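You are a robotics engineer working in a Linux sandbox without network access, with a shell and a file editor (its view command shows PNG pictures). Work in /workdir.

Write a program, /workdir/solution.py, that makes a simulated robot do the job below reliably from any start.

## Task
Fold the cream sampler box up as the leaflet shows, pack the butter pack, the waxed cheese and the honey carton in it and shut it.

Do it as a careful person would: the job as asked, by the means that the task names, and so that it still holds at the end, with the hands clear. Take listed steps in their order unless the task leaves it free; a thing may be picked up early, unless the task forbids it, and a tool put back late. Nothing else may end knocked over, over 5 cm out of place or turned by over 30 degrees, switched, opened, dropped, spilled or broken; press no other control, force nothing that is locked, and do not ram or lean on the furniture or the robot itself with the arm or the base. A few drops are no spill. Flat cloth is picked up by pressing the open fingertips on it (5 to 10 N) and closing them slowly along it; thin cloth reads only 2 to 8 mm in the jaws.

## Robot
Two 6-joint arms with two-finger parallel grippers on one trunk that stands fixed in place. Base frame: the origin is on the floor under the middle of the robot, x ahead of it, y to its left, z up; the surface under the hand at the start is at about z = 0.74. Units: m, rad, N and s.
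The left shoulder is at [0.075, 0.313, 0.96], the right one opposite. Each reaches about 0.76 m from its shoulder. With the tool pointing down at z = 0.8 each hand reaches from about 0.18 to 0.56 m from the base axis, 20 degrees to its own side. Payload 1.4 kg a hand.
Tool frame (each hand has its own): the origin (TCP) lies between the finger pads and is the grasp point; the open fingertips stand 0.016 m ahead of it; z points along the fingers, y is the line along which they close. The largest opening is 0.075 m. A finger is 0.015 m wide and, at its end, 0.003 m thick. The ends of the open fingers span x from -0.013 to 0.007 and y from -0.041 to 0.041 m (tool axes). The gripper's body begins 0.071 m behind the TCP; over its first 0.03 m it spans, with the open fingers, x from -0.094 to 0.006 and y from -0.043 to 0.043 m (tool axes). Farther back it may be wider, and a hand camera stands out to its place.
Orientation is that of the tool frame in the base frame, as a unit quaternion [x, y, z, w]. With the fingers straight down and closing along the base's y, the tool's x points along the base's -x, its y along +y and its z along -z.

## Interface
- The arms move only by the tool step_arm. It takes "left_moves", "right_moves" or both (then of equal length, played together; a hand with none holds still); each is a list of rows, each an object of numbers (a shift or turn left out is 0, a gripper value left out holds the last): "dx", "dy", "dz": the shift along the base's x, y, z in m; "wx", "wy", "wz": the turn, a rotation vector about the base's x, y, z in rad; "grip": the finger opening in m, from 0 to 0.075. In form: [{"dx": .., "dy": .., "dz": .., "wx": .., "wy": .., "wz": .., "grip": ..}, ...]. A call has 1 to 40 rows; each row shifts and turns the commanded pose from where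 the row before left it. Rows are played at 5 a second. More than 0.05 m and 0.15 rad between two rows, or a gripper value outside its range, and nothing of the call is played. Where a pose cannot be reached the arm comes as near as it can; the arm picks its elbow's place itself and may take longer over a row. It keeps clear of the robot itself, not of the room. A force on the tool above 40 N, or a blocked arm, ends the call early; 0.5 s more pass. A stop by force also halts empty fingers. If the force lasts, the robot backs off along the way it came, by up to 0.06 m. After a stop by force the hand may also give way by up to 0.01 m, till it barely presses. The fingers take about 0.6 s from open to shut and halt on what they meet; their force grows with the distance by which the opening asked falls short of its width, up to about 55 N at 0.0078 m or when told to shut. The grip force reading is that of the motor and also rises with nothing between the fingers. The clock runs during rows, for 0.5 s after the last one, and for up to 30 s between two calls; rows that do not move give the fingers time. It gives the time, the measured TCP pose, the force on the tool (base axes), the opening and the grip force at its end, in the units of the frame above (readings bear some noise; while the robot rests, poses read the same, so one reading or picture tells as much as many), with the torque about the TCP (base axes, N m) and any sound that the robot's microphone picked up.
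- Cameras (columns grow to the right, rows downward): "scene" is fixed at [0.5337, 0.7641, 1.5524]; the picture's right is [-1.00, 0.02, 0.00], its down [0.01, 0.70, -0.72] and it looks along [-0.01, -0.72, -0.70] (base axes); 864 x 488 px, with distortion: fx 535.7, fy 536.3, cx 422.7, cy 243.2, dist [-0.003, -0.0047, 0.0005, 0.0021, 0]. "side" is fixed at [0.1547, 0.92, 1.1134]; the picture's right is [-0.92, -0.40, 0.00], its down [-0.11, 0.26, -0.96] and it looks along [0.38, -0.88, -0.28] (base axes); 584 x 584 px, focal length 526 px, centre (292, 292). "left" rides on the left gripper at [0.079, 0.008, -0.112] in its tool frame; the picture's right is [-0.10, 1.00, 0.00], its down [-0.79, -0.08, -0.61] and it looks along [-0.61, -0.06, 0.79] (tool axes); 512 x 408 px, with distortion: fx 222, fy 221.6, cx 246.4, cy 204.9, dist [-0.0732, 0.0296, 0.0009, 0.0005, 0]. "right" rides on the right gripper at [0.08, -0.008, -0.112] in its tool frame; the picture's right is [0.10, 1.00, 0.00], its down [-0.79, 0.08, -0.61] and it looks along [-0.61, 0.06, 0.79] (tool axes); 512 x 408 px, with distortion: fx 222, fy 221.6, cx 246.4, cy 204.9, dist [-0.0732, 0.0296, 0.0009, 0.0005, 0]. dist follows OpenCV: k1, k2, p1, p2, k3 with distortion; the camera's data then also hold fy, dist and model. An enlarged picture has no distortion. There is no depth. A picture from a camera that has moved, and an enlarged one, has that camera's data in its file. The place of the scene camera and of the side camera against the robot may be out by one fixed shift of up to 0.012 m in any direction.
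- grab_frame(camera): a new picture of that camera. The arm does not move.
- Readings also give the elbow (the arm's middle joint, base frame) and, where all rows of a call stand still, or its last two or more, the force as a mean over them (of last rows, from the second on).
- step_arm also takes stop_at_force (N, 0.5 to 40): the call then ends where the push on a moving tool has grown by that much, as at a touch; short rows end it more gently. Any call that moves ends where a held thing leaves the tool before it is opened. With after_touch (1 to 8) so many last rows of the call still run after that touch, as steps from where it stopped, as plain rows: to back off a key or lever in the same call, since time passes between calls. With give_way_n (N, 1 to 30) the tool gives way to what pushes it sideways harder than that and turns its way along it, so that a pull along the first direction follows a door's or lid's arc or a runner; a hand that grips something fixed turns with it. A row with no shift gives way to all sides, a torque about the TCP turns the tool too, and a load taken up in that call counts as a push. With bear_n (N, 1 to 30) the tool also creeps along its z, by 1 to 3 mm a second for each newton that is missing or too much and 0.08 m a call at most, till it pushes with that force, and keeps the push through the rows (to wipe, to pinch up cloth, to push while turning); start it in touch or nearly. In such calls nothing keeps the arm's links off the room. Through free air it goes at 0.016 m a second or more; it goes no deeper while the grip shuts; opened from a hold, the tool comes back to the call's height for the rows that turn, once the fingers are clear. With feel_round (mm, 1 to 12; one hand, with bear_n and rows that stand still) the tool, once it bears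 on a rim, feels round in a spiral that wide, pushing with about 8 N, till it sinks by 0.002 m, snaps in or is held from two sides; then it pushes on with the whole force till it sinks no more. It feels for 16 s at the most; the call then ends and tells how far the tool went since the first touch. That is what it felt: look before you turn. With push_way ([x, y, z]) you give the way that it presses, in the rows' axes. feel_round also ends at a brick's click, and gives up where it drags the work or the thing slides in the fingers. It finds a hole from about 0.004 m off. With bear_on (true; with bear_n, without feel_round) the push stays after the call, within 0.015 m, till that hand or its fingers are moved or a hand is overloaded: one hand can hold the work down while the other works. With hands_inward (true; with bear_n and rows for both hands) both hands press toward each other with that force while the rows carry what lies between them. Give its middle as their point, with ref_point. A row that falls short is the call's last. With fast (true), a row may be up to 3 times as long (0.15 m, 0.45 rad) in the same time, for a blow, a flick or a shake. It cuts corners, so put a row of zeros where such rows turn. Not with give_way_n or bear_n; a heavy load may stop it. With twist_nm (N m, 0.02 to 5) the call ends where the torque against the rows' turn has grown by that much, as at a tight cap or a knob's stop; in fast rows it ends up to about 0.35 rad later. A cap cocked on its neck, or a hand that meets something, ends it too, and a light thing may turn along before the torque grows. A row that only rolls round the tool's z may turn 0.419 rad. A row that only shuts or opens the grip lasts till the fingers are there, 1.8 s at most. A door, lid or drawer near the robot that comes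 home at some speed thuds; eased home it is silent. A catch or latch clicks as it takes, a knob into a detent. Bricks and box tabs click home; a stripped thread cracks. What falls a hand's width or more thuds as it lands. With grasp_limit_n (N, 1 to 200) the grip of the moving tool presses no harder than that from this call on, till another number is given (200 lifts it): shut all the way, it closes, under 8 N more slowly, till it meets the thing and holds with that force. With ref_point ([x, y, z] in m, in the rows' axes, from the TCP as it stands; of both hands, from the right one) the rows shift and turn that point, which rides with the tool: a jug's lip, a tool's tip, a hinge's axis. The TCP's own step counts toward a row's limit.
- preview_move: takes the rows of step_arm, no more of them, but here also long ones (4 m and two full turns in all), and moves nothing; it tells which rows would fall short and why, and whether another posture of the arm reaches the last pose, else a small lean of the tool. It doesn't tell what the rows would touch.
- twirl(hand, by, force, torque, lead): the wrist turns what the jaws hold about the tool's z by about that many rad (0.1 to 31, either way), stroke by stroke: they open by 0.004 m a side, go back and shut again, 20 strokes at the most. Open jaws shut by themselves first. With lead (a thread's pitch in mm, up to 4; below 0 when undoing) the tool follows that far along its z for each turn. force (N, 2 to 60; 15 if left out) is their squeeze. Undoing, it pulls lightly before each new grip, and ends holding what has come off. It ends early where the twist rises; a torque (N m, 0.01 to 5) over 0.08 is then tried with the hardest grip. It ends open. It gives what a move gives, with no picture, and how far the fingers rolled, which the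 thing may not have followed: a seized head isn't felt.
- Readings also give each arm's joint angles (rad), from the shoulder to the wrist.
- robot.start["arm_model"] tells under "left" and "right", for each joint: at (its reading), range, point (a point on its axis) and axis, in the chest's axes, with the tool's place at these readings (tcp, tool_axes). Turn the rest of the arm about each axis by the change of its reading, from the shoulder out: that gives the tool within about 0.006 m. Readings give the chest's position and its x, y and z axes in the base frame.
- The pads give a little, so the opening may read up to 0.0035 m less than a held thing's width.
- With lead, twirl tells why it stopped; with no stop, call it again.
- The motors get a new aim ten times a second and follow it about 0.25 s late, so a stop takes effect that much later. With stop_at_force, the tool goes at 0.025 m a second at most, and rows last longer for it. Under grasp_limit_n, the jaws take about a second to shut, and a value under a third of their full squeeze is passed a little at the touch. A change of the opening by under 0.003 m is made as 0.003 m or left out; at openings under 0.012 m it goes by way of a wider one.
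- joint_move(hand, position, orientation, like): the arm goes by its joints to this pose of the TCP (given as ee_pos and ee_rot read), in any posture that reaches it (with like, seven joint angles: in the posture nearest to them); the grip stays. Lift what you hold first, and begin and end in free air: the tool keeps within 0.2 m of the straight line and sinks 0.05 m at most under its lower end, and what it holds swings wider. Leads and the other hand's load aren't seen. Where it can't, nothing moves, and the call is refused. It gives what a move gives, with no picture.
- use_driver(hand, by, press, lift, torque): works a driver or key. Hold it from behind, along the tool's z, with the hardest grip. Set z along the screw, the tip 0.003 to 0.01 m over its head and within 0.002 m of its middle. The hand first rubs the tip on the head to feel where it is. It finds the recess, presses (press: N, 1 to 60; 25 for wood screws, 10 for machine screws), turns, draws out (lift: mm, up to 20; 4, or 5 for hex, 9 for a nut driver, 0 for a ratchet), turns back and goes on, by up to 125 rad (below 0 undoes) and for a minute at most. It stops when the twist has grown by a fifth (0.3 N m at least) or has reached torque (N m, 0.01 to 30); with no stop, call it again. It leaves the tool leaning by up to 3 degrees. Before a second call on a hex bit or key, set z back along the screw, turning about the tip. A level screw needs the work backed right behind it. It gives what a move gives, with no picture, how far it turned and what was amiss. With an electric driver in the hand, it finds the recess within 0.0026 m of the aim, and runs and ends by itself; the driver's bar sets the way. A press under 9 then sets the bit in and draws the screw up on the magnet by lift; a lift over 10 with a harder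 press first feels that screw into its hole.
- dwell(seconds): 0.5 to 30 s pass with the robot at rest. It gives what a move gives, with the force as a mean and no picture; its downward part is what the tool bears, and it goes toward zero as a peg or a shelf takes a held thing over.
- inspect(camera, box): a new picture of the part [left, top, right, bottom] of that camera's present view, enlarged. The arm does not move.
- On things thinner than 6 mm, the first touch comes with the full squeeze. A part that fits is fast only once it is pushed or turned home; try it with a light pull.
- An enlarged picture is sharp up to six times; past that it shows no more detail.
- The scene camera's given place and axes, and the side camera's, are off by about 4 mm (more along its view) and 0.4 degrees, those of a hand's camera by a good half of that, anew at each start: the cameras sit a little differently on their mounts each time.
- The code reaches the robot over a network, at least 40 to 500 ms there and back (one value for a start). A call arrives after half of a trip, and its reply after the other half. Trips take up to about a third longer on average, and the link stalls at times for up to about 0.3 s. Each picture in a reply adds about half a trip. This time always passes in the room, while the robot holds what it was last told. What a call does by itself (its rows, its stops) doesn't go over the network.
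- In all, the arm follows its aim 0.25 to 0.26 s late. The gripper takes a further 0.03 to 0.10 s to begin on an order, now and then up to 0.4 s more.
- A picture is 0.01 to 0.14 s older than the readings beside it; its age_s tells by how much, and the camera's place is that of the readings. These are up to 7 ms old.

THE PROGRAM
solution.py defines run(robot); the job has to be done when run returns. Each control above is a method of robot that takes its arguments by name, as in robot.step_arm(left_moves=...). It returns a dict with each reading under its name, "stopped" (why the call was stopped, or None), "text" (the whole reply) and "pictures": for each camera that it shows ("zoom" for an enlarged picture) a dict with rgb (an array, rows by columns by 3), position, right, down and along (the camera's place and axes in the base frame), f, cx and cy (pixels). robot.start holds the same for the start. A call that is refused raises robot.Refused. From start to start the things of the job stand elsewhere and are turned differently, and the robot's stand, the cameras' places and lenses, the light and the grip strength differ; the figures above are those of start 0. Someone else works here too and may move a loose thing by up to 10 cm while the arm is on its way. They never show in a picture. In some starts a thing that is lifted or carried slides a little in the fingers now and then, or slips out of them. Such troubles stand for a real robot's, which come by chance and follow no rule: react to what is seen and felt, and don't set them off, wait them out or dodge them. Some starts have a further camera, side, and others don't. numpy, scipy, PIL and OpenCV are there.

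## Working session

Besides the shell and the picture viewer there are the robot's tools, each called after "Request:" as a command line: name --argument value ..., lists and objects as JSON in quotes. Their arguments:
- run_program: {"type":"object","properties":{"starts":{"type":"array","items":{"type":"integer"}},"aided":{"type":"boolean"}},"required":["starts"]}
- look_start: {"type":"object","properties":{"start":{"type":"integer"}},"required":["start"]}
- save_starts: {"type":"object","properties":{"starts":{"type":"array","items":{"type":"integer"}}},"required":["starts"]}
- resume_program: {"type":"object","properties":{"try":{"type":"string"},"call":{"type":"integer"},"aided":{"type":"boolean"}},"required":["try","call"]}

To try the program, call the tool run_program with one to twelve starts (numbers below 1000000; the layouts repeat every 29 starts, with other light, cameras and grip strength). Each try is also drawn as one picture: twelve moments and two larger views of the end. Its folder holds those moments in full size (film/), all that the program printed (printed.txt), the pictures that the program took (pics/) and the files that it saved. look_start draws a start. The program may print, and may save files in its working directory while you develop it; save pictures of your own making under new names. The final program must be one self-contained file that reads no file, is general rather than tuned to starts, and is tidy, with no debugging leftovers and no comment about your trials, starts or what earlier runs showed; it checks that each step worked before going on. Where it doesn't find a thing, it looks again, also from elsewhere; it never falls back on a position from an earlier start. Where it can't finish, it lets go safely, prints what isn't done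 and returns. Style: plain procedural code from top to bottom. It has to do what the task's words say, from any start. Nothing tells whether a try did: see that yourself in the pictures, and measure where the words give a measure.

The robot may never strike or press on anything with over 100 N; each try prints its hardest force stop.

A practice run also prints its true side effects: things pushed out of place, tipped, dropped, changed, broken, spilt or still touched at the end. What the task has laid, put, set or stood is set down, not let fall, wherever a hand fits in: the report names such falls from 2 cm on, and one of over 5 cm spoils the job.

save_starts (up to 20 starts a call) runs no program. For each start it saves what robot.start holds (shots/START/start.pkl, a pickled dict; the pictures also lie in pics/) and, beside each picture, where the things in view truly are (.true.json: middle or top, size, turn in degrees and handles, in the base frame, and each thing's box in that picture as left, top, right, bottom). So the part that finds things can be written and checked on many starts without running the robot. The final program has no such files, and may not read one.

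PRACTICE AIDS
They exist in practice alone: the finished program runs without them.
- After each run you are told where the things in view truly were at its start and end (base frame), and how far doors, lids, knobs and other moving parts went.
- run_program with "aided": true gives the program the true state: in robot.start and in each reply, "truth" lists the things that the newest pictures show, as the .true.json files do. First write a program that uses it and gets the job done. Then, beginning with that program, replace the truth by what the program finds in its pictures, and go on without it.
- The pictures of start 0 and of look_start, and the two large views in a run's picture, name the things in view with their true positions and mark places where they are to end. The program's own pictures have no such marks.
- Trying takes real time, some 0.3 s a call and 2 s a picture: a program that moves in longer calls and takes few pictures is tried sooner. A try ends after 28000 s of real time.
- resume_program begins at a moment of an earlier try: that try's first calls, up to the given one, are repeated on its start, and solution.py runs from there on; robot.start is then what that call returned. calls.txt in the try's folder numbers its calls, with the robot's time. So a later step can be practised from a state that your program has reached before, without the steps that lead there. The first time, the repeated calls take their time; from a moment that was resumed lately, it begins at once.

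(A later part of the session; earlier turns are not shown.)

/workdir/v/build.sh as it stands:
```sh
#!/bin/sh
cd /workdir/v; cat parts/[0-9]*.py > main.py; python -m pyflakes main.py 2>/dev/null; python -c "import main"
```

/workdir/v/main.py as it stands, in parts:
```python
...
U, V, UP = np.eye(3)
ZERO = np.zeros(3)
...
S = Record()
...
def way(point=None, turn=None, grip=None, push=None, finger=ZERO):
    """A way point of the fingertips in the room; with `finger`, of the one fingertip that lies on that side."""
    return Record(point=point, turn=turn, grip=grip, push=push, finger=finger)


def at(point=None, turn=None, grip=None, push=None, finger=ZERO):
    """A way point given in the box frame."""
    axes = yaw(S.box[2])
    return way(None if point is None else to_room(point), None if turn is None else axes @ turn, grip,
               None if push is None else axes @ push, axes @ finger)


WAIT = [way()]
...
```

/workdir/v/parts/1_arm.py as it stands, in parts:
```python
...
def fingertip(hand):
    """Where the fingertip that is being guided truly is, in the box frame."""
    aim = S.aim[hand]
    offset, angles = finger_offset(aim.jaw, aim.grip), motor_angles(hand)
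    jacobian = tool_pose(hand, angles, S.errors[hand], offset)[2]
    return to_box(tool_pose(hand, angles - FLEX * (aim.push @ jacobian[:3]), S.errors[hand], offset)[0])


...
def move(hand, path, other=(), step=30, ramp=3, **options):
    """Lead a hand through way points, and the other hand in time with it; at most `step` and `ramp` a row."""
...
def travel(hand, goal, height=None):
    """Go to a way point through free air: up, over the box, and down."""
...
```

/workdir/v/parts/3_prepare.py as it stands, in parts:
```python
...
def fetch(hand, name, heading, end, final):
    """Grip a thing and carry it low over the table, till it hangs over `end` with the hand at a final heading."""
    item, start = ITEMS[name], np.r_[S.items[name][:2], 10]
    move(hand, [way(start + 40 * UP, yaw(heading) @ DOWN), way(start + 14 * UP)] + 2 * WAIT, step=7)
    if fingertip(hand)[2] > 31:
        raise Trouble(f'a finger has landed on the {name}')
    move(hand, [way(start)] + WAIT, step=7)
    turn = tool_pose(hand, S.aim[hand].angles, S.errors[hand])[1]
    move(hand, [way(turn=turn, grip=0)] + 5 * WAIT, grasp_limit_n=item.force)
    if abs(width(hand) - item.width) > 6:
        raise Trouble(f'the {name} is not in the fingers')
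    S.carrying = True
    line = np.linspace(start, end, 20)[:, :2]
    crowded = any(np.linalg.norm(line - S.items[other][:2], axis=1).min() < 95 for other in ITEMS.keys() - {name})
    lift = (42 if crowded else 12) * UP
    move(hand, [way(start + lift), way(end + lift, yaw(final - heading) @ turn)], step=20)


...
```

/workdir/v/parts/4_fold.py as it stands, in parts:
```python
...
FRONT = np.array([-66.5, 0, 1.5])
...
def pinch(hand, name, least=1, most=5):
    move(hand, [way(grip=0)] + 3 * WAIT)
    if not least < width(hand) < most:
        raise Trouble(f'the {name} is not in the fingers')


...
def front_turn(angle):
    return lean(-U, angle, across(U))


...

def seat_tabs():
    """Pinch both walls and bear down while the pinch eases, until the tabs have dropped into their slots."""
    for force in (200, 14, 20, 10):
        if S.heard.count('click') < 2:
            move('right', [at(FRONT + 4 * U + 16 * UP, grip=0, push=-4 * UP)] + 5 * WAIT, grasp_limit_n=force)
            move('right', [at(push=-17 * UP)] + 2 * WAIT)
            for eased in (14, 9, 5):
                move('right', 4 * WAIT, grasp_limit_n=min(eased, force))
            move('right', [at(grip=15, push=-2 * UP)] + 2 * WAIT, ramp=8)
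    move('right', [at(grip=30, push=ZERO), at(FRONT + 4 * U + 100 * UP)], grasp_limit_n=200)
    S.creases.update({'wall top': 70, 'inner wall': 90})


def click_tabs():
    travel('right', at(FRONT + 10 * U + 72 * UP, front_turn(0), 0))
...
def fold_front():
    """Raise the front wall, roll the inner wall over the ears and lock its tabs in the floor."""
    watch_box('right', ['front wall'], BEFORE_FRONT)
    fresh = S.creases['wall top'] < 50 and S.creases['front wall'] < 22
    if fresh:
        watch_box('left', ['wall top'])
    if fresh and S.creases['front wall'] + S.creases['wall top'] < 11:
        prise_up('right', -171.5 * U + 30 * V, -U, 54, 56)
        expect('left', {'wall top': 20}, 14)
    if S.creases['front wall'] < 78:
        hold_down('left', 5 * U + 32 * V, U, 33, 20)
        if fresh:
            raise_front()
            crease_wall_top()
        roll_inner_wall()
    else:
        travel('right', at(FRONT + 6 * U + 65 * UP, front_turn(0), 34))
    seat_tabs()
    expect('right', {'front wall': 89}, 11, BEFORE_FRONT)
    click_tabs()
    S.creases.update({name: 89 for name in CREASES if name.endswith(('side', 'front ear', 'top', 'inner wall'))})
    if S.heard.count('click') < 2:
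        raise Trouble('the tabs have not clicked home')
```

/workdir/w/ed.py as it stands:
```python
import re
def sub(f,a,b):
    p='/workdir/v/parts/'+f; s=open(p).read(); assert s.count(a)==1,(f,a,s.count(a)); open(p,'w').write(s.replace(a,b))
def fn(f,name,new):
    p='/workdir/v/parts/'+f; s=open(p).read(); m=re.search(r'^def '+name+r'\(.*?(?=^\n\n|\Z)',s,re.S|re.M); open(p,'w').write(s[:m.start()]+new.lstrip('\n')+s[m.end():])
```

```bash
cd /workdir; python - <<'E'
import sys; sys.path.insert(0,'w')
from ed import *
sub('3_prepare.py',"way(start + 14 * UP)] + 2 * WAIT","way(start + 10 * UP)] + 2 * WAIT")
sub('3_prepare.py',"fingertip(hand)[2] > 31","fingertip(hand)[2] > 28")
E
sh v/build.sh; nproc; cat > solution.py <<'E'
import sys; sys.path.insert(0,'/workdir/v')
import dev
def run(robot): dev.run(robot,first=11,last=11)
E
```

```text
2
```

Request:
resume_program --try "094_start8" --call 442 --aided true

```text
start 8: the program ran to its end; ended at 1021 s after 100 calls; force stops 2, the hardest at 40 N; side effects: none; picture: runs/096_start8/film.png
truly, at the start (base frame, m): cream sampler box middle [0.524, -0.144, 0.741], turned 155.0 degrees; butter pack middle [0.513, 0.126, 0.756], turned -111.0 degrees; cream sampler box inside top [0.524, -0.146, 0.743], turned 155.0 degrees; waxed cheese middle [0.416, 0.193, 0.756], turned 99.0 degrees; honey carton middle [0.545, -0.493, 0.756], turned -52.0 degrees; cream sampler box right lid wing middle [0.342, -0.26, 0.741], turned to 0.0 degrees (shut 90.0, open 0.0); cream sampler box right back ear middle [0.37, -0.173, 0.741], turned to 0.0 degrees (shut 90.0, open 0.0); cream sampler box lid middle [0.448, -0.306, 0.741], turned to -0.0 degrees (shut 90.0, open 0.0); cream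 sampler box lid flap middle [0.414, -0.381, 0.741], turned to 0.0 degrees (shut 90.0, open 0.0); cream sampler box back wall middle [0.485, -0.228, 0.741], turned to -0.0 degrees (shut 90.0, open 0.0); cream sampler box right front ear middle [0.448, -0.006, 0.741], turned to -0.0 degrees (shut 90.0, open 0.0); cream sampler box right side middle [0.409, -0.09, 0.741], turned to 0.0 degrees (shut 90.0, open 0.0); cream sampler box left lid wing middle [0.552, -0.358, 0.741], turned to 0.0 degrees (shut 90.0, open 0.0); cream sampler box left back ear middle [0.601, -0.281, 0.741], turned to 0.0 degrees (shut 90.0, open 0.0); cream sampler box front wall middle [0.563, -0.06, 0.741], turned to -0.0 degrees (shut 90.0, open 0.0); cream sampler box left side middle [0.64, -0.198, 0.741], turned to 0.0 degrees (shut 90.0, open 0.0)
truly, at the end (base frame, m): cream sampler box middle [0.349, -0.056, 0.742], turned -3.0 degrees; butter pack middle [0.525, 0.421, 0.756], turned 179.0 degrees; cream sampler box inside top [0.349, -0.054, 0.743], turned -3.0 degrees; waxed cheese middle [0.417, 0.421, 0.756], turned 99.0 degrees; honey carton middle [0.298, 0.164, 0.759], turned -79.0 degrees; cream sampler box wall top middle [0.344, -0.153, 0.785], turned to 56.5 degrees (shut 90.0, open 0.0); cream sampler box lid flap middle [0.363, 0.205, 0.742], turned to 0.5 degrees (shut 90.0, open 0.0); cream sampler box inner wall middle [0.345, -0.127, 0.793], turned to 59.4 degrees (shut 90.0, open 0.0); cream sampler box front wall middle [0.344, -0.138, 0.762], turned to 52.3 degrees (shut 90.0, open 0.0); cream sampler box left front ear middle [0.272, -0.118, 0.769], turned to 85.0 degrees (shut 90.0, open 0.0); cream sampler box left lid wing middle [0.243, 0.132, 0.742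], turned to 0.2 degrees (shut 90.0, open 0.0); cream sampler box right front ear middle [0.419, -0.126, 0.769], turned to 85.0 degrees (shut 90.0, open 0.0); cream sampler box lid middle [0.359, 0.123, 0.741], turned to 0.1 degrees (shut 90.0, open 0.0); cream sampler box left side middle [0.246, -0.05, 0.767], turned to 86.9 degrees (shut 90.0, open 0.0); cream sampler box right lid wing middle [0.475, 0.12, 0.742], turned to 0.1 degrees (shut 90.0, open 0.0); cream sampler box right side middle [0.452, -0.062, 0.767], turned to 86.9 degrees (shut 90.0, open 0.0)
truly, parts that move: cream sampler box right lid wing turns from 90 (shut) to 0 (open) degrees: 0 at the start, 0 to 0.1 on the way, 0.1 at the end; cream sampler box right back ear turns from 90 (shut) to 0 (open) degrees: 0 at the start, 0 to 94.9 on the way, 94 at the end; cream sampler box lid turns from 90 (shut) to 0 (open) degrees: -0 at the start, -0.1 to 0.4 on the way, 0.1 at the end; cream sampler box lid flap turns from 90 (shut) to 0 (open) degrees: 0 at the start, 0 to 0.5 on the way, 0.5 at the end; cream sampler box back wall turns from 90 (shut) to 0 (open) degrees: -0 at the start, -0.5 to 0.1 on the way, -0.1 at the end; cream sampler box right front ear turns from 90 (shut) to 0 (open) degrees: -0 at the start, -0 to 96.5 on the way, 85 at the end; cream sampler box right side turns from 90 (shut) to 0 (open) degrees: 0 at the start, 0 to 90.1 on the way, 86.9 at the end; cream sampler box left lid wing turns from 90 (shut) to 0 (open) degrees: 0 at the start, 0 to 0.3 on the way, 0.2 at the end
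```

```bash
cd /workdir; python v/sh.py | cut -c1-200; python v/sh.py - t seat_tabs click_tabs | cut -c1-150
```

```text
# 096_start8
  445 box r ok 0.97/133 [353.9 -70.6 446.8] err [-3.2  0.7  0.3] fw=89/90 wt=89/70 iw=89/108
  447 * seat_tabs:1190 stopped stopped in row 3 (right hand): the force on the tool passed its limit at 40 N (the readings are from after the stop); the commanded pose is now the measured one
  447 !! fold_front: stopped in row 3 (right hand): the force on the tool passed its limit at 40 N (the readings are from after the stop); the commanded pose is now the measured one
  455 box r ok 0.98/131 [353.7 -70.6 446.9] err [-3.4  0.8  0.4] fw=89/90 wt=89/70 iw=89/108
  484 box r ok 0.96/132 [354.1 -62.2 447.1] err [-3.  -0.8 -0.3] fw=91/90 iw=90/106
  487 !! fold_front: the tabs have not clicked home
  495 box r ok 0.98/130 [353.3 -61.4 447. ] err [-3.9 -0.  -0.5] fw=90/90 wt=89/70 iw=89/106
  497 * seat_tabs:1190 stopped stopped in row 3 (right hand): the force on the tool passed its limit at 40 N (the readings are from after the stop); the commanded pose is now the measured one
  497 !! fold_front: stopped in row 3 (right hand): the force on the tool passed its limit at 40 N (the readings are from after the stop); the commanded pose is now the measured one
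  505 box r ok 0.97/131 [354.3 -62.9 447.3] err [-2.8 -0.5 -0.2] fw=91/90 wt=89/70 iw=89/106
  534 box r ok 0.97/135 [355.5 -55.8 447.3] err [-2.6 -0.4 -0.2] fw=90/89 iw=90/96
  537 !! fold_front: the tabs have not clicked home
== 11 the front wall FAILED n=542 t=1021 cpu=2 [349. -56.  87.] Rbe=94 Rfe=85 Rs=87 Lbe=94 fw=52 Ls=87 wt=56 iw=59 Lfe=85 
# 096_start8
457 seat_tabs:1190 R[-60.6 -1.4 53.] e[-1.9 1.4 -35.5] F[-1.1 -0.9 23.7] w0.0 box [-0.6 -3.5] 0 iw=107
458 seat_tabs:1191 R[-61.5 1.5 50.2] e[-1. -1.5 -32.7] F[-1.7 0.9 35.6] w0.0 box [-0.6 -3.5] 0
459 seat_tabs:1193 R[-61.5 1.5 50.2] e[-1. -1.5 -32.7] F[-0.8 0.5 35.9] w0.0 box [-0.6 -3.5] 0
460 seat_tabs:1193 R[-61.4 1.5 50.1] e[-1.1 -1.5 -32.6] F[-0.3 -0.9 35.8] w0.0 box [-0.6 -3.5] 0
461 seat_tabs:1193 R[-61.4 1.5 50.1] e[-1.1 -1.5 -32.6] F[-1.2 -0.4 36.2] w0.0 box [-0.6 -3.5] 0
462 seat_tabs:1194 R[-55.5 -2.2 51.7] e[-7. 2.2 -34.2] F[-0.7 1.3 21.3] w14.9 box [-0.6 -3.5] 0
463 seat_tabs:1190 R[-61.1 -1.9 51.9] e[-1.4 1.9 -34.4] F[-2.4 -0.9 23.4] w2.4/12N box [-0.6 -3.5] 0
464 seat_tabs:1191 R[-62. 0.9 49.1] e[-0.5 -0.9 -31.6] F[-2.3 -0.1 35.2] w2.4/12N box [-0.6 -3.5] 0
465 seat_tabs:1193 R[-61.9 0.9 49.1] e[-0.6 -0.9 -31.6] F[-2.5 -0.7 34.2] w2.4/12N box [-0.6 -3.5] 0
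466 seat_tabs:1193 R[-61.9 0.9 49.1] e[-0.6 -0.9 -31.6] F[-1.2 -0.7 35.] w2.4/12N box [-0.6 -3.5] 0
467 seat_tabs:1193 R[-62.5 0.5 50.2] e[0. -0.5 -32.7] F[-3. -0.7 34.9] w0.0 box [-0.6 -3.5] 0
468 seat_tabs:1194 R[-66.2 -1.6 52.7] e[3.7 1.6 -35.2] F[-2.9 -0.7 23.3] w14.6 box [1.4 -3.4] 0
469 seat_tabs:1190 R[-59.2 -2.3 52.6] e[-3.3 2.3 -35.1] F[-2.4 -0.7 23.2] w0.0 box [1.4 -3.4] 0
470 seat_tabs:1191 R[-60.5 0.2 50.1] e[-2. -0.2 -32.6] F[-1.6 0.6 35.6] w0.0 box [1.4 -3.4] 0
471 seat_tabs:1193 R[-60.5 0.2 50.1] e[-2. -0.2 -32.6] F[-1.8 -0.6 34.9] w0.0 box [1.4 -3.4] 0
472 seat_tabs:1193 R[-60.5 0.2 50.1] e[-2. -0.2 -32.6] F[-2.3 -0.5 34.4] w0.0 box [1.4 -3.4] 0 iw=106
473 seat_tabs:1193 R[-60.5 0.2 50.1] e[-2. -0.2 -32.6] F[-1.8 0.6 35.1] w0.0 box [1.4 -3.4] 0
474 seat_tabs:1194 R[-64.4 -2. 52.5] e[1.9 2. -35.] F[-4. 0.1 22.2] w14.6 box [3.4 -3.3] 1
475 seat_tabs:1190 R[-57.2 -2.5 52.7] e[-5.3 2.5 -35.2] F[-1.2 0.4 23.8] w0.0 box [3.4 -3.3] 1
476 seat_tabs:1191 R[-58.6 -0.2 50.1] e[-3.9 0.2 -32.6] F[-1.2 0. 34.6] w0.0 box [4.4 -4.2] 1
477 seat_tabs:1193 R[-58.6 -0.1 50.1] e[-3.9 0.1 -32.6] F[-2. 0.1 34.8] w0.0 box [4.4 -4.2] 1
478 seat_tabs:1193 R[-58.6 -0.2 50.1] e[-3.9 0.2 -32.6] F[-2.7 1.3 34.6] w0.0 box [4.4 -4.2] 1
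479 seat_tabs:1193 R[-58.6 -0.2 50.1] e[-3.9 0.2 -32.6] F[-1.3 1.6 35.3] w0.0 box [4.4 -4.2] 1
480 seat_tabs:1194 R[-62.6 -2.5 52.6] e[0.1 2.5 -35.1] F[-3. -0.2 22.2] w14.4 box [6.4 -4.1] 1
481 seat_tabs:1195 R[-65.6 -1.9 100.9] e[3.1 1.9 0.6] F[-0.4 -0. -0.5] w30.5 hon[298 161 19 -79 0] box [9.4 -2.9] 1
485 click_tabs:1200 R[-53.4 0.3 74.2] e[-3.1 -0.3 -0.7] F[-2.4 3.5 0.] w0.0 box [1. -2.9] 0
486 click_tabs:1201 R[-56.5 -0.8 54.1] e[1. 0.8 1.4] F[1. 0.1 26.5] w0.0 box [1. -2.9] 0
487 click_tabs:1202 R[-56.8 0.4 99.8] e[0.3 -0.4 1.7] F[-0.2 -0.1 -1.8] w0.0 box [1. -2.9] 0
507 seat_tabs:1190 R[-60.5 -0.2 52.9] e[-2. 0.2 -35.4] F[-1.2 -1.9 23.2] w0.0 box [0.6 -2.8] 0
508 seat_tabs:1191 R[-61.6 2.5 50.3] e[-0.9 -2.5 -32.8] F[-1.2 0.2 36.1] w0.0 box [0.6 -2.8] 0
509 seat_tabs:1193 R[-61.6 2.5 50.3] e[-0.9 -2.5 -32.8] F[-1.1 -0.4 35.2] w0.0 box [0.6 -2.8] 0
510 seat_tabs:1193 R[-61.5 2.5 50.3] e[-1. -2.5 -32.8] F[-0.8 0.1 35.] w0.0 box [0.6 -2.8] 0
511 seat_tabs:1193 R[-61.5 2.5 50.3] e[-1. -2.5 -32.8] F[-0.8 -1.2 34.3] w0.0 box [0.6 -2.8] 0
512 seat_tabs:1194 R[-66.1 0.2 52.8] e[3.6 -0.2 -35.3] F[-3.3 -0.9 21.2] w14.6 box [2.6 -2.7] 0
513 seat_tabs:1190 R[-58.3 0. 52.9] e[-4.2 -0. -35.4] F[-1.7 -0.7 22.4] w0.0 box [2.6 -2.7] 0
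514 seat_tabs:1191 R[-59.5 2.5 50.1] e[-3. -2.5 -32.6] F[-0.9 -0.9 35.1] w0.0 box [2.6 -2.7] 0
515 seat_tabs:1193 R[-59.5 2.5 50.1] e[-3. -2.5 -32.6] F[-0.7 -0.5 35.1] w0.0 box [2.6 -2.7] 0
516 seat_tabs:1193 R[-59.4 2.5 50.1] e[-3.1 -2.5 -32.6] F[-1. -0.9 34.7] w0.0 box [2.6 -2.7] 0
517 seat_tabs:1193 R[-59.4 2.5 50.1] e[-3.1 -2.5 -32.6] F[-0.9 -0.8 34.4] w0.0 box [2.6 -2.7] 0 wt=71 iw=104
518 seat_tabs:1194 R[-64.3 -0.1 52.3] e[1.8 0.1 -34.8] F[-3. 0.7 22.3] w14.9 box [4.7 -3.6] 0
519 seat_tabs:1190 R[-56.5 -0.7 52.6] e[-6. 0.7 -35.1] F[-0.7 0.2 23.9] w0.0 box [4.7 -3.6] 0
520 seat_tabs:1191 R[-57.6 2. 50.1] e[-4.9 -2. -32.6] F[-1.5 1.4 33.9] w0.0 box [4.7 -3.6] 0
521 seat_tabs:1193 R[-57.6 2. 50.1] e[-4.9 -2. -32.6] F[-2.4 -0.4 34.4] w0.0 box [4.7 -3.6] 0 iw=102
522 seat_tabs:1193 R[-57.6 2. 50.1] e[-4.9 -2. -32.6] F[-1.6 0. 35.1] w0.0 box [5.7 -3.6] 0
523 seat_tabs:1193 R[-57.6 2. 50.1] e[-4.9 -2. -32.6] F[-2.4 -0.5 34.3] w0.0 box [5.7 -3.6] 0
524 seat_tabs:1194 R[-64. -0. 52.6] e[1.5 0. -35.1] F[-2.3 -0.4 21.9] w14.6 box [5.7 -3.6] 0
525 seat_tabs:1190 R[-56.2 -0.7 52.6] e[-6.3 0.7 -35.1] F[-1. -0.5 22.6] w0.0 box [5.7 -3.6] 0 wt=73 iw=100
526 seat_tabs:1191 R[-57.5 1.6 49.9] e[-5. -1.6 -32.4] F[-2.5 -0.2 34.4] w0.0 box [5.7 -3.6] 0
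527 seat_tabs:1193 R[-57.5 1.6 49.9] e[-5. -1.6 -32.4] F[-1.7 0.7 33.5] w0.0 box [5.7 -3.6] 0 iw=98
528 seat_tabs:1193 R[-57.5 1.6 49.8] e[-5. -1.6 -32.3] F[-1.3 -0.4 33.5] w0.0 box [5.7 -3.6] 0
529 seat_tabs:1193 R[-57.5 1.6 49.8] e[-5. -1.6 -32.3] F[-1.2 0.5 34.4] w0.0 box [5.7 -3.6] 0 wt=75
530 seat_tabs:1194 R[-62. -0.7 52.] e[-0.5 0.7 -34.5] F[-1.7 0.3 19.8] w14.4 hon[298 164 19 -79 0] box [7.7 -3.5] 0 iw=96
531 seat_tabs:1195 R[-64. -0.5 99.8] e[1.5 0.5 1.7] F[-0.9 2.1 -0.9] w30.5 box [7.7 -3.5] 0
535 click_tabs:1200 R[-54.6 -1.3 76.1] e[-1.9 1.3 -2.6] F[1.6 -3. -1.] w0.0 box [0.5 -2.6] 0
536 click_tabs:1201 R[-57.2 -0.1 53.8] e[1.7 0.1 1.7] F[0.7 -1.9 27.7] w0.0 box [0.5 -2.6] 0
537 click_tabs:1202 R[-56.7 0.6 98.8] e[0.2 -0.6 2.7] F[2.5 -5.4 -1.2] w0.0 box [0.5 -2.6] 0 Rfe=85 Rs=87 fw=52 Ls=87 wt=56 iw=59 Lfe=85
```

```bash
cd /workdir; python - <<'E'
import sys; sys.path.insert(0,'w')
from ed import *
fn('4_fold.py','seat_tabs','''
def seat_tabs():
    """Pinch both walls and bear down while the pinch eases, until the tabs have dropped into their slots."""
    for force in (200, 14, 20, 10):
        if S.heard.count('click') < 2:
            move('right', [at(FRONT + 4 * U + 16 * UP, grip=0, push=-4 * UP)] + WAIT, grasp_limit_n=force)
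            pinch('right', 'rolled wall', 5, 22)
            move('right', [at(push=-17 * UP)] + 2 * WAIT)
            for eased in (14, 9, 5):
                move('right', 4 * WAIT, grasp_limit_n=min(eased, force))
            move('right', [at(grip=15, push=-2 * UP)] + 2 * WAIT, ramp=8)
    move('right', [at(grip=30, push=ZERO), at(FRONT + 4 * U + 100 * UP)], grasp_limit_n=200)
    S.creases.update({'wall top': 70, 'inner wall': 90})
''')
sub('4_fold.py',"""        travel('right', at(FRONT + 6 * U + 65 * UP, front_turn(0), 34))
""","""        travel('right', at(FRONT + 9 * U + 65 * UP, front_turn(0), 40))
        move('right', [at(FRONT + 9 * U + 16 * UP)] + WAIT, step=10)
""")
E
sh v/build.sh
```

```text
(no output)
```

Request:
resume_program --try "094_start8" --call 442 --aided true

```text
start 8: the program ran to its end; ended at 897 s after 19 calls; force stops 0; side effects: none; picture: runs/097_start8/film.png
truly, at the start (base frame, m): cream sampler box middle [0.524, -0.144, 0.741], turned 155.0 degrees; butter pack middle [0.513, 0.126, 0.756], turned -111.0 degrees; cream sampler box inside top [0.524, -0.146, 0.743], turned 155.0 degrees; waxed cheese middle [0.416, 0.193, 0.756], turned 99.0 degrees; honey carton middle [0.545, -0.493, 0.756], turned -52.0 degrees; cream sampler box right lid wing middle [0.342, -0.26, 0.741], turned to 0.0 degrees (shut 90.0, open 0.0); cream sampler box right back ear middle [0.37, -0.173, 0.741], turned to 0.0 degrees (shut 90.0, open 0.0); cream sampler box lid middle [0.448, -0.306, 0.741], turned to -0.0 degrees (shut 90.0, open 0.0); cream sampler box lid flap middle [0.414, -0.381, 0.741], turned to 0.0 degrees (shut 90.0, open 0.0); cream sampler box back wall middle [0.485, -0.228, 0.741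], turned to -0.0 degrees (shut 90.0, open 0.0); cream sampler box right front ear middle [0.448, -0.006, 0.741], turned to -0.0 degrees (shut 90.0, open 0.0); cream sampler box right side middle [0.409, -0.09, 0.741], turned to 0.0 degrees (shut 90.0, open 0.0); cream sampler box left lid wing middle [0.552, -0.358, 0.741], turned to 0.0 degrees (shut 90.0, open 0.0); cream sampler box left back ear middle [0.601, -0.281, 0.741], turned to 0.0 degrees (shut 90.0, open 0.0); cream sampler box front wall middle [0.563, -0.06, 0.741], turned to -0.0 degrees (shut 90.0, open 0.0); cream sampler box left side middle [0.64, -0.198, 0.741], turned to 0.0 degrees (shut 90.0, open 0.0)
truly, at the end (base frame, m): cream sampler box middle [0.347, -0.071, 0.742], turned -4.0 degrees; butter pack middle [0.525, 0.421, 0.756], turned 179.0 degrees; cream sampler box inside top [0.347, -0.069, 0.743], turned -4.0 degrees; waxed cheese middle [0.417, 0.421, 0.756], turned 99.0 degrees; honey carton middle [0.298, 0.156, 0.759], turned -79.0 degrees; cream sampler box wall top middle [0.343, -0.134, 0.792], turned to 92.7 degrees (shut 90.0, open 0.0); cream sampler box inner wall middle [0.343, -0.13, 0.767], turned to 86.5 degrees (shut 90.0, open 0.0); cream sampler box front wall middle [0.343, -0.138, 0.767], turned to 89.4 degrees (shut 90.0, open 0.0); cream sampler box left side middle [0.246, -0.064, 0.767], turned to 89.5 degrees (shut 90.0, open 0.0); cream sampler box right side middle [0.448, -0.078, 0.767], turned to 89.5 degrees (shut 90.0, open 0.0); cream sampler box left back ear middle [0.278, -0.005, 0.767], turned to 94.1 degrees (shut 90.0, open 0.0); cream sampler box right back ear middle [0.424, -0.015, 0.767], turned to 94.1 degrees (shut 90.0, open 0.0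); cream sampler box back wall middle [0.353, 0.021, 0.742], turned to -0.1 degrees (shut 90.0, open 0.0); cream sampler box lid middle [0.359, 0.108, 0.741], turned to 0.0 degrees (shut 90.0, open 0.0); cream sampler box left lid wing middle [0.244, 0.119, 0.742], turned to 0.2 degrees (shut 90.0, open 0.0); cream sampler box right lid wing middle [0.475, 0.103, 0.742], turned to 0.1 degrees (shut 90.0, open 0.0)
truly, parts that move: cream sampler box right lid wing turns from 90 (shut) to 0 (open) degrees: 0 at the start, 0 to 0.1 on the way, 0.1 at the end; cream sampler box right back ear turns from 90 (shut) to 0 (open) degrees: 0 at the start, 0 to 94.4 on the way, 94.1 at the end; cream sampler box lid turns from 90 (shut) to 0 (open) degrees: -0 at the start, -0 to 0.3 on the way, 0 at the end; cream sampler box lid flap turns from 90 (shut) to 0 (open) degrees: 0 at the start, 0 to 0.2 on the way, 0.2 at the end; cream sampler box back wall turns from 90 (shut) to 0 (open) degrees: -0 at the start, -0.5 to -0 on the way, -0.1 at the end; cream sampler box right front ear turns from 90 (shut) to 0 (open) degrees: -0 at the start, -0 to -0 on the way, -0 at the end; cream sampler box right side turns from 90 (shut) to 0 (open) degrees: 0 at the start, 0 to 89.5 on the way, 89.5 at the end; cream sampler box left lid wing turns from 90 (shut) to 0 (open) degrees: 0 at the start, 0 to 0.2 on the way, 0.2 at the end
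```

```bash
cd /workdir; python v/sh.py | cut -c1-200; python v/sh.py - t seat_tabs click_tabs | cut -c1-130 | head -30
```

```text
# 097_start8
  445 box r ok 0.99/145 [354.1 -70.5 446.9] err [-3.   0.9  0.4] fw=90/90 wt=89/70 iw=89/108
  452 * seat_tabs:1194 heard click, click
  458 box r ok 1.00/134 [352.8 -70.1 446.5] err [-3.3  0.2  0.1] fw=90/90 wt=70/82 iw=90/97
== 11 the front wall ok n=461 t=897 cpu=1 [347. -71.  86.] Rbe=94 Rfe=90 Rs=90 Lbe=94 fw=89 Ls=90 wt=93 iw=86 Lfe=90 
# 097_start8
448 seat_tabs:1190 R[-60.3 -1.5 18.2] e[-2.2 1.5 -0.7] F[0.9 -1.2 4.8] w8.4/58N box [2.3 -2.9] 0 iw=112
450 seat_tabs:1192 R[-60.3 -2.9 19.3] e[-2.2 2.9 -1.8] F[1.4 -1.8 17.5] w8.4/58N box [2.3 -2.9] 0
451 seat_tabs:1194 R[-60. -2.4 18.5] e[-2.5 2.4 -1.] F[1.4 -0.9 16.2] w9.1/16N box [2.3 -2.9] 0 wt=76 iw=104
452 seat_tabs:1194 R[-60. -2.6 17.8] e[-2.5 2.6 -0.3] F[-0.3 -1.7 17.4] w9.1/12N box [2.3 -2.9] 0 wt=80 iw=100
453 seat_tabs:1194 R[-60.1 -3.2 12.] e[-2.4 3.2 5.5] F[-0.3 -0. 11.7] w9.4/7N box [1.3 -2.9] 0
454 seat_tabs:1195 R[-63.4 2.4 11.4] e[0.9 -2.4 6.1] F[-0.9 -0.1 0.] w15.4 box [0.2 -2.] 0 wt=82 iw=97
455 seat_tabs:1196 R[-62.4 1.8 97.2] e[-0.1 -1.8 4.3] F[0.7 -2.6 -1.] w30.5 box [0.2 -2.] 0
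459 click_tabs:1201 R[-55.2 0.6 74.3] e[-1.3 -0.6 -0.8] F[-0.7 -0.2 0.5] w0.0 box [-0. -3.3] 0
460 click_tabs:1202 R[-57.4 -0.1 53.2] e[1.9 0.1 2.3] F[1.6 -0.3 26.] w0.0 box [-0. -3.3] 0 wt=92 iw=87
461 click_tabs:1203 R[-57.2 -0. 100.] e[0.7 0. 1.5] F[0.5 0.2 -0.5] w0.0 box [-0. -3.3] 0
```

```bash
cd /workdir; cp v/main.py v/snap/main_098.py; cat > solution.py <<'E'
import sys; sys.path.insert(0,'/workdir/v')
import dev
def run(robot): dev.run(robot)
E
```

```text
(no output)
```

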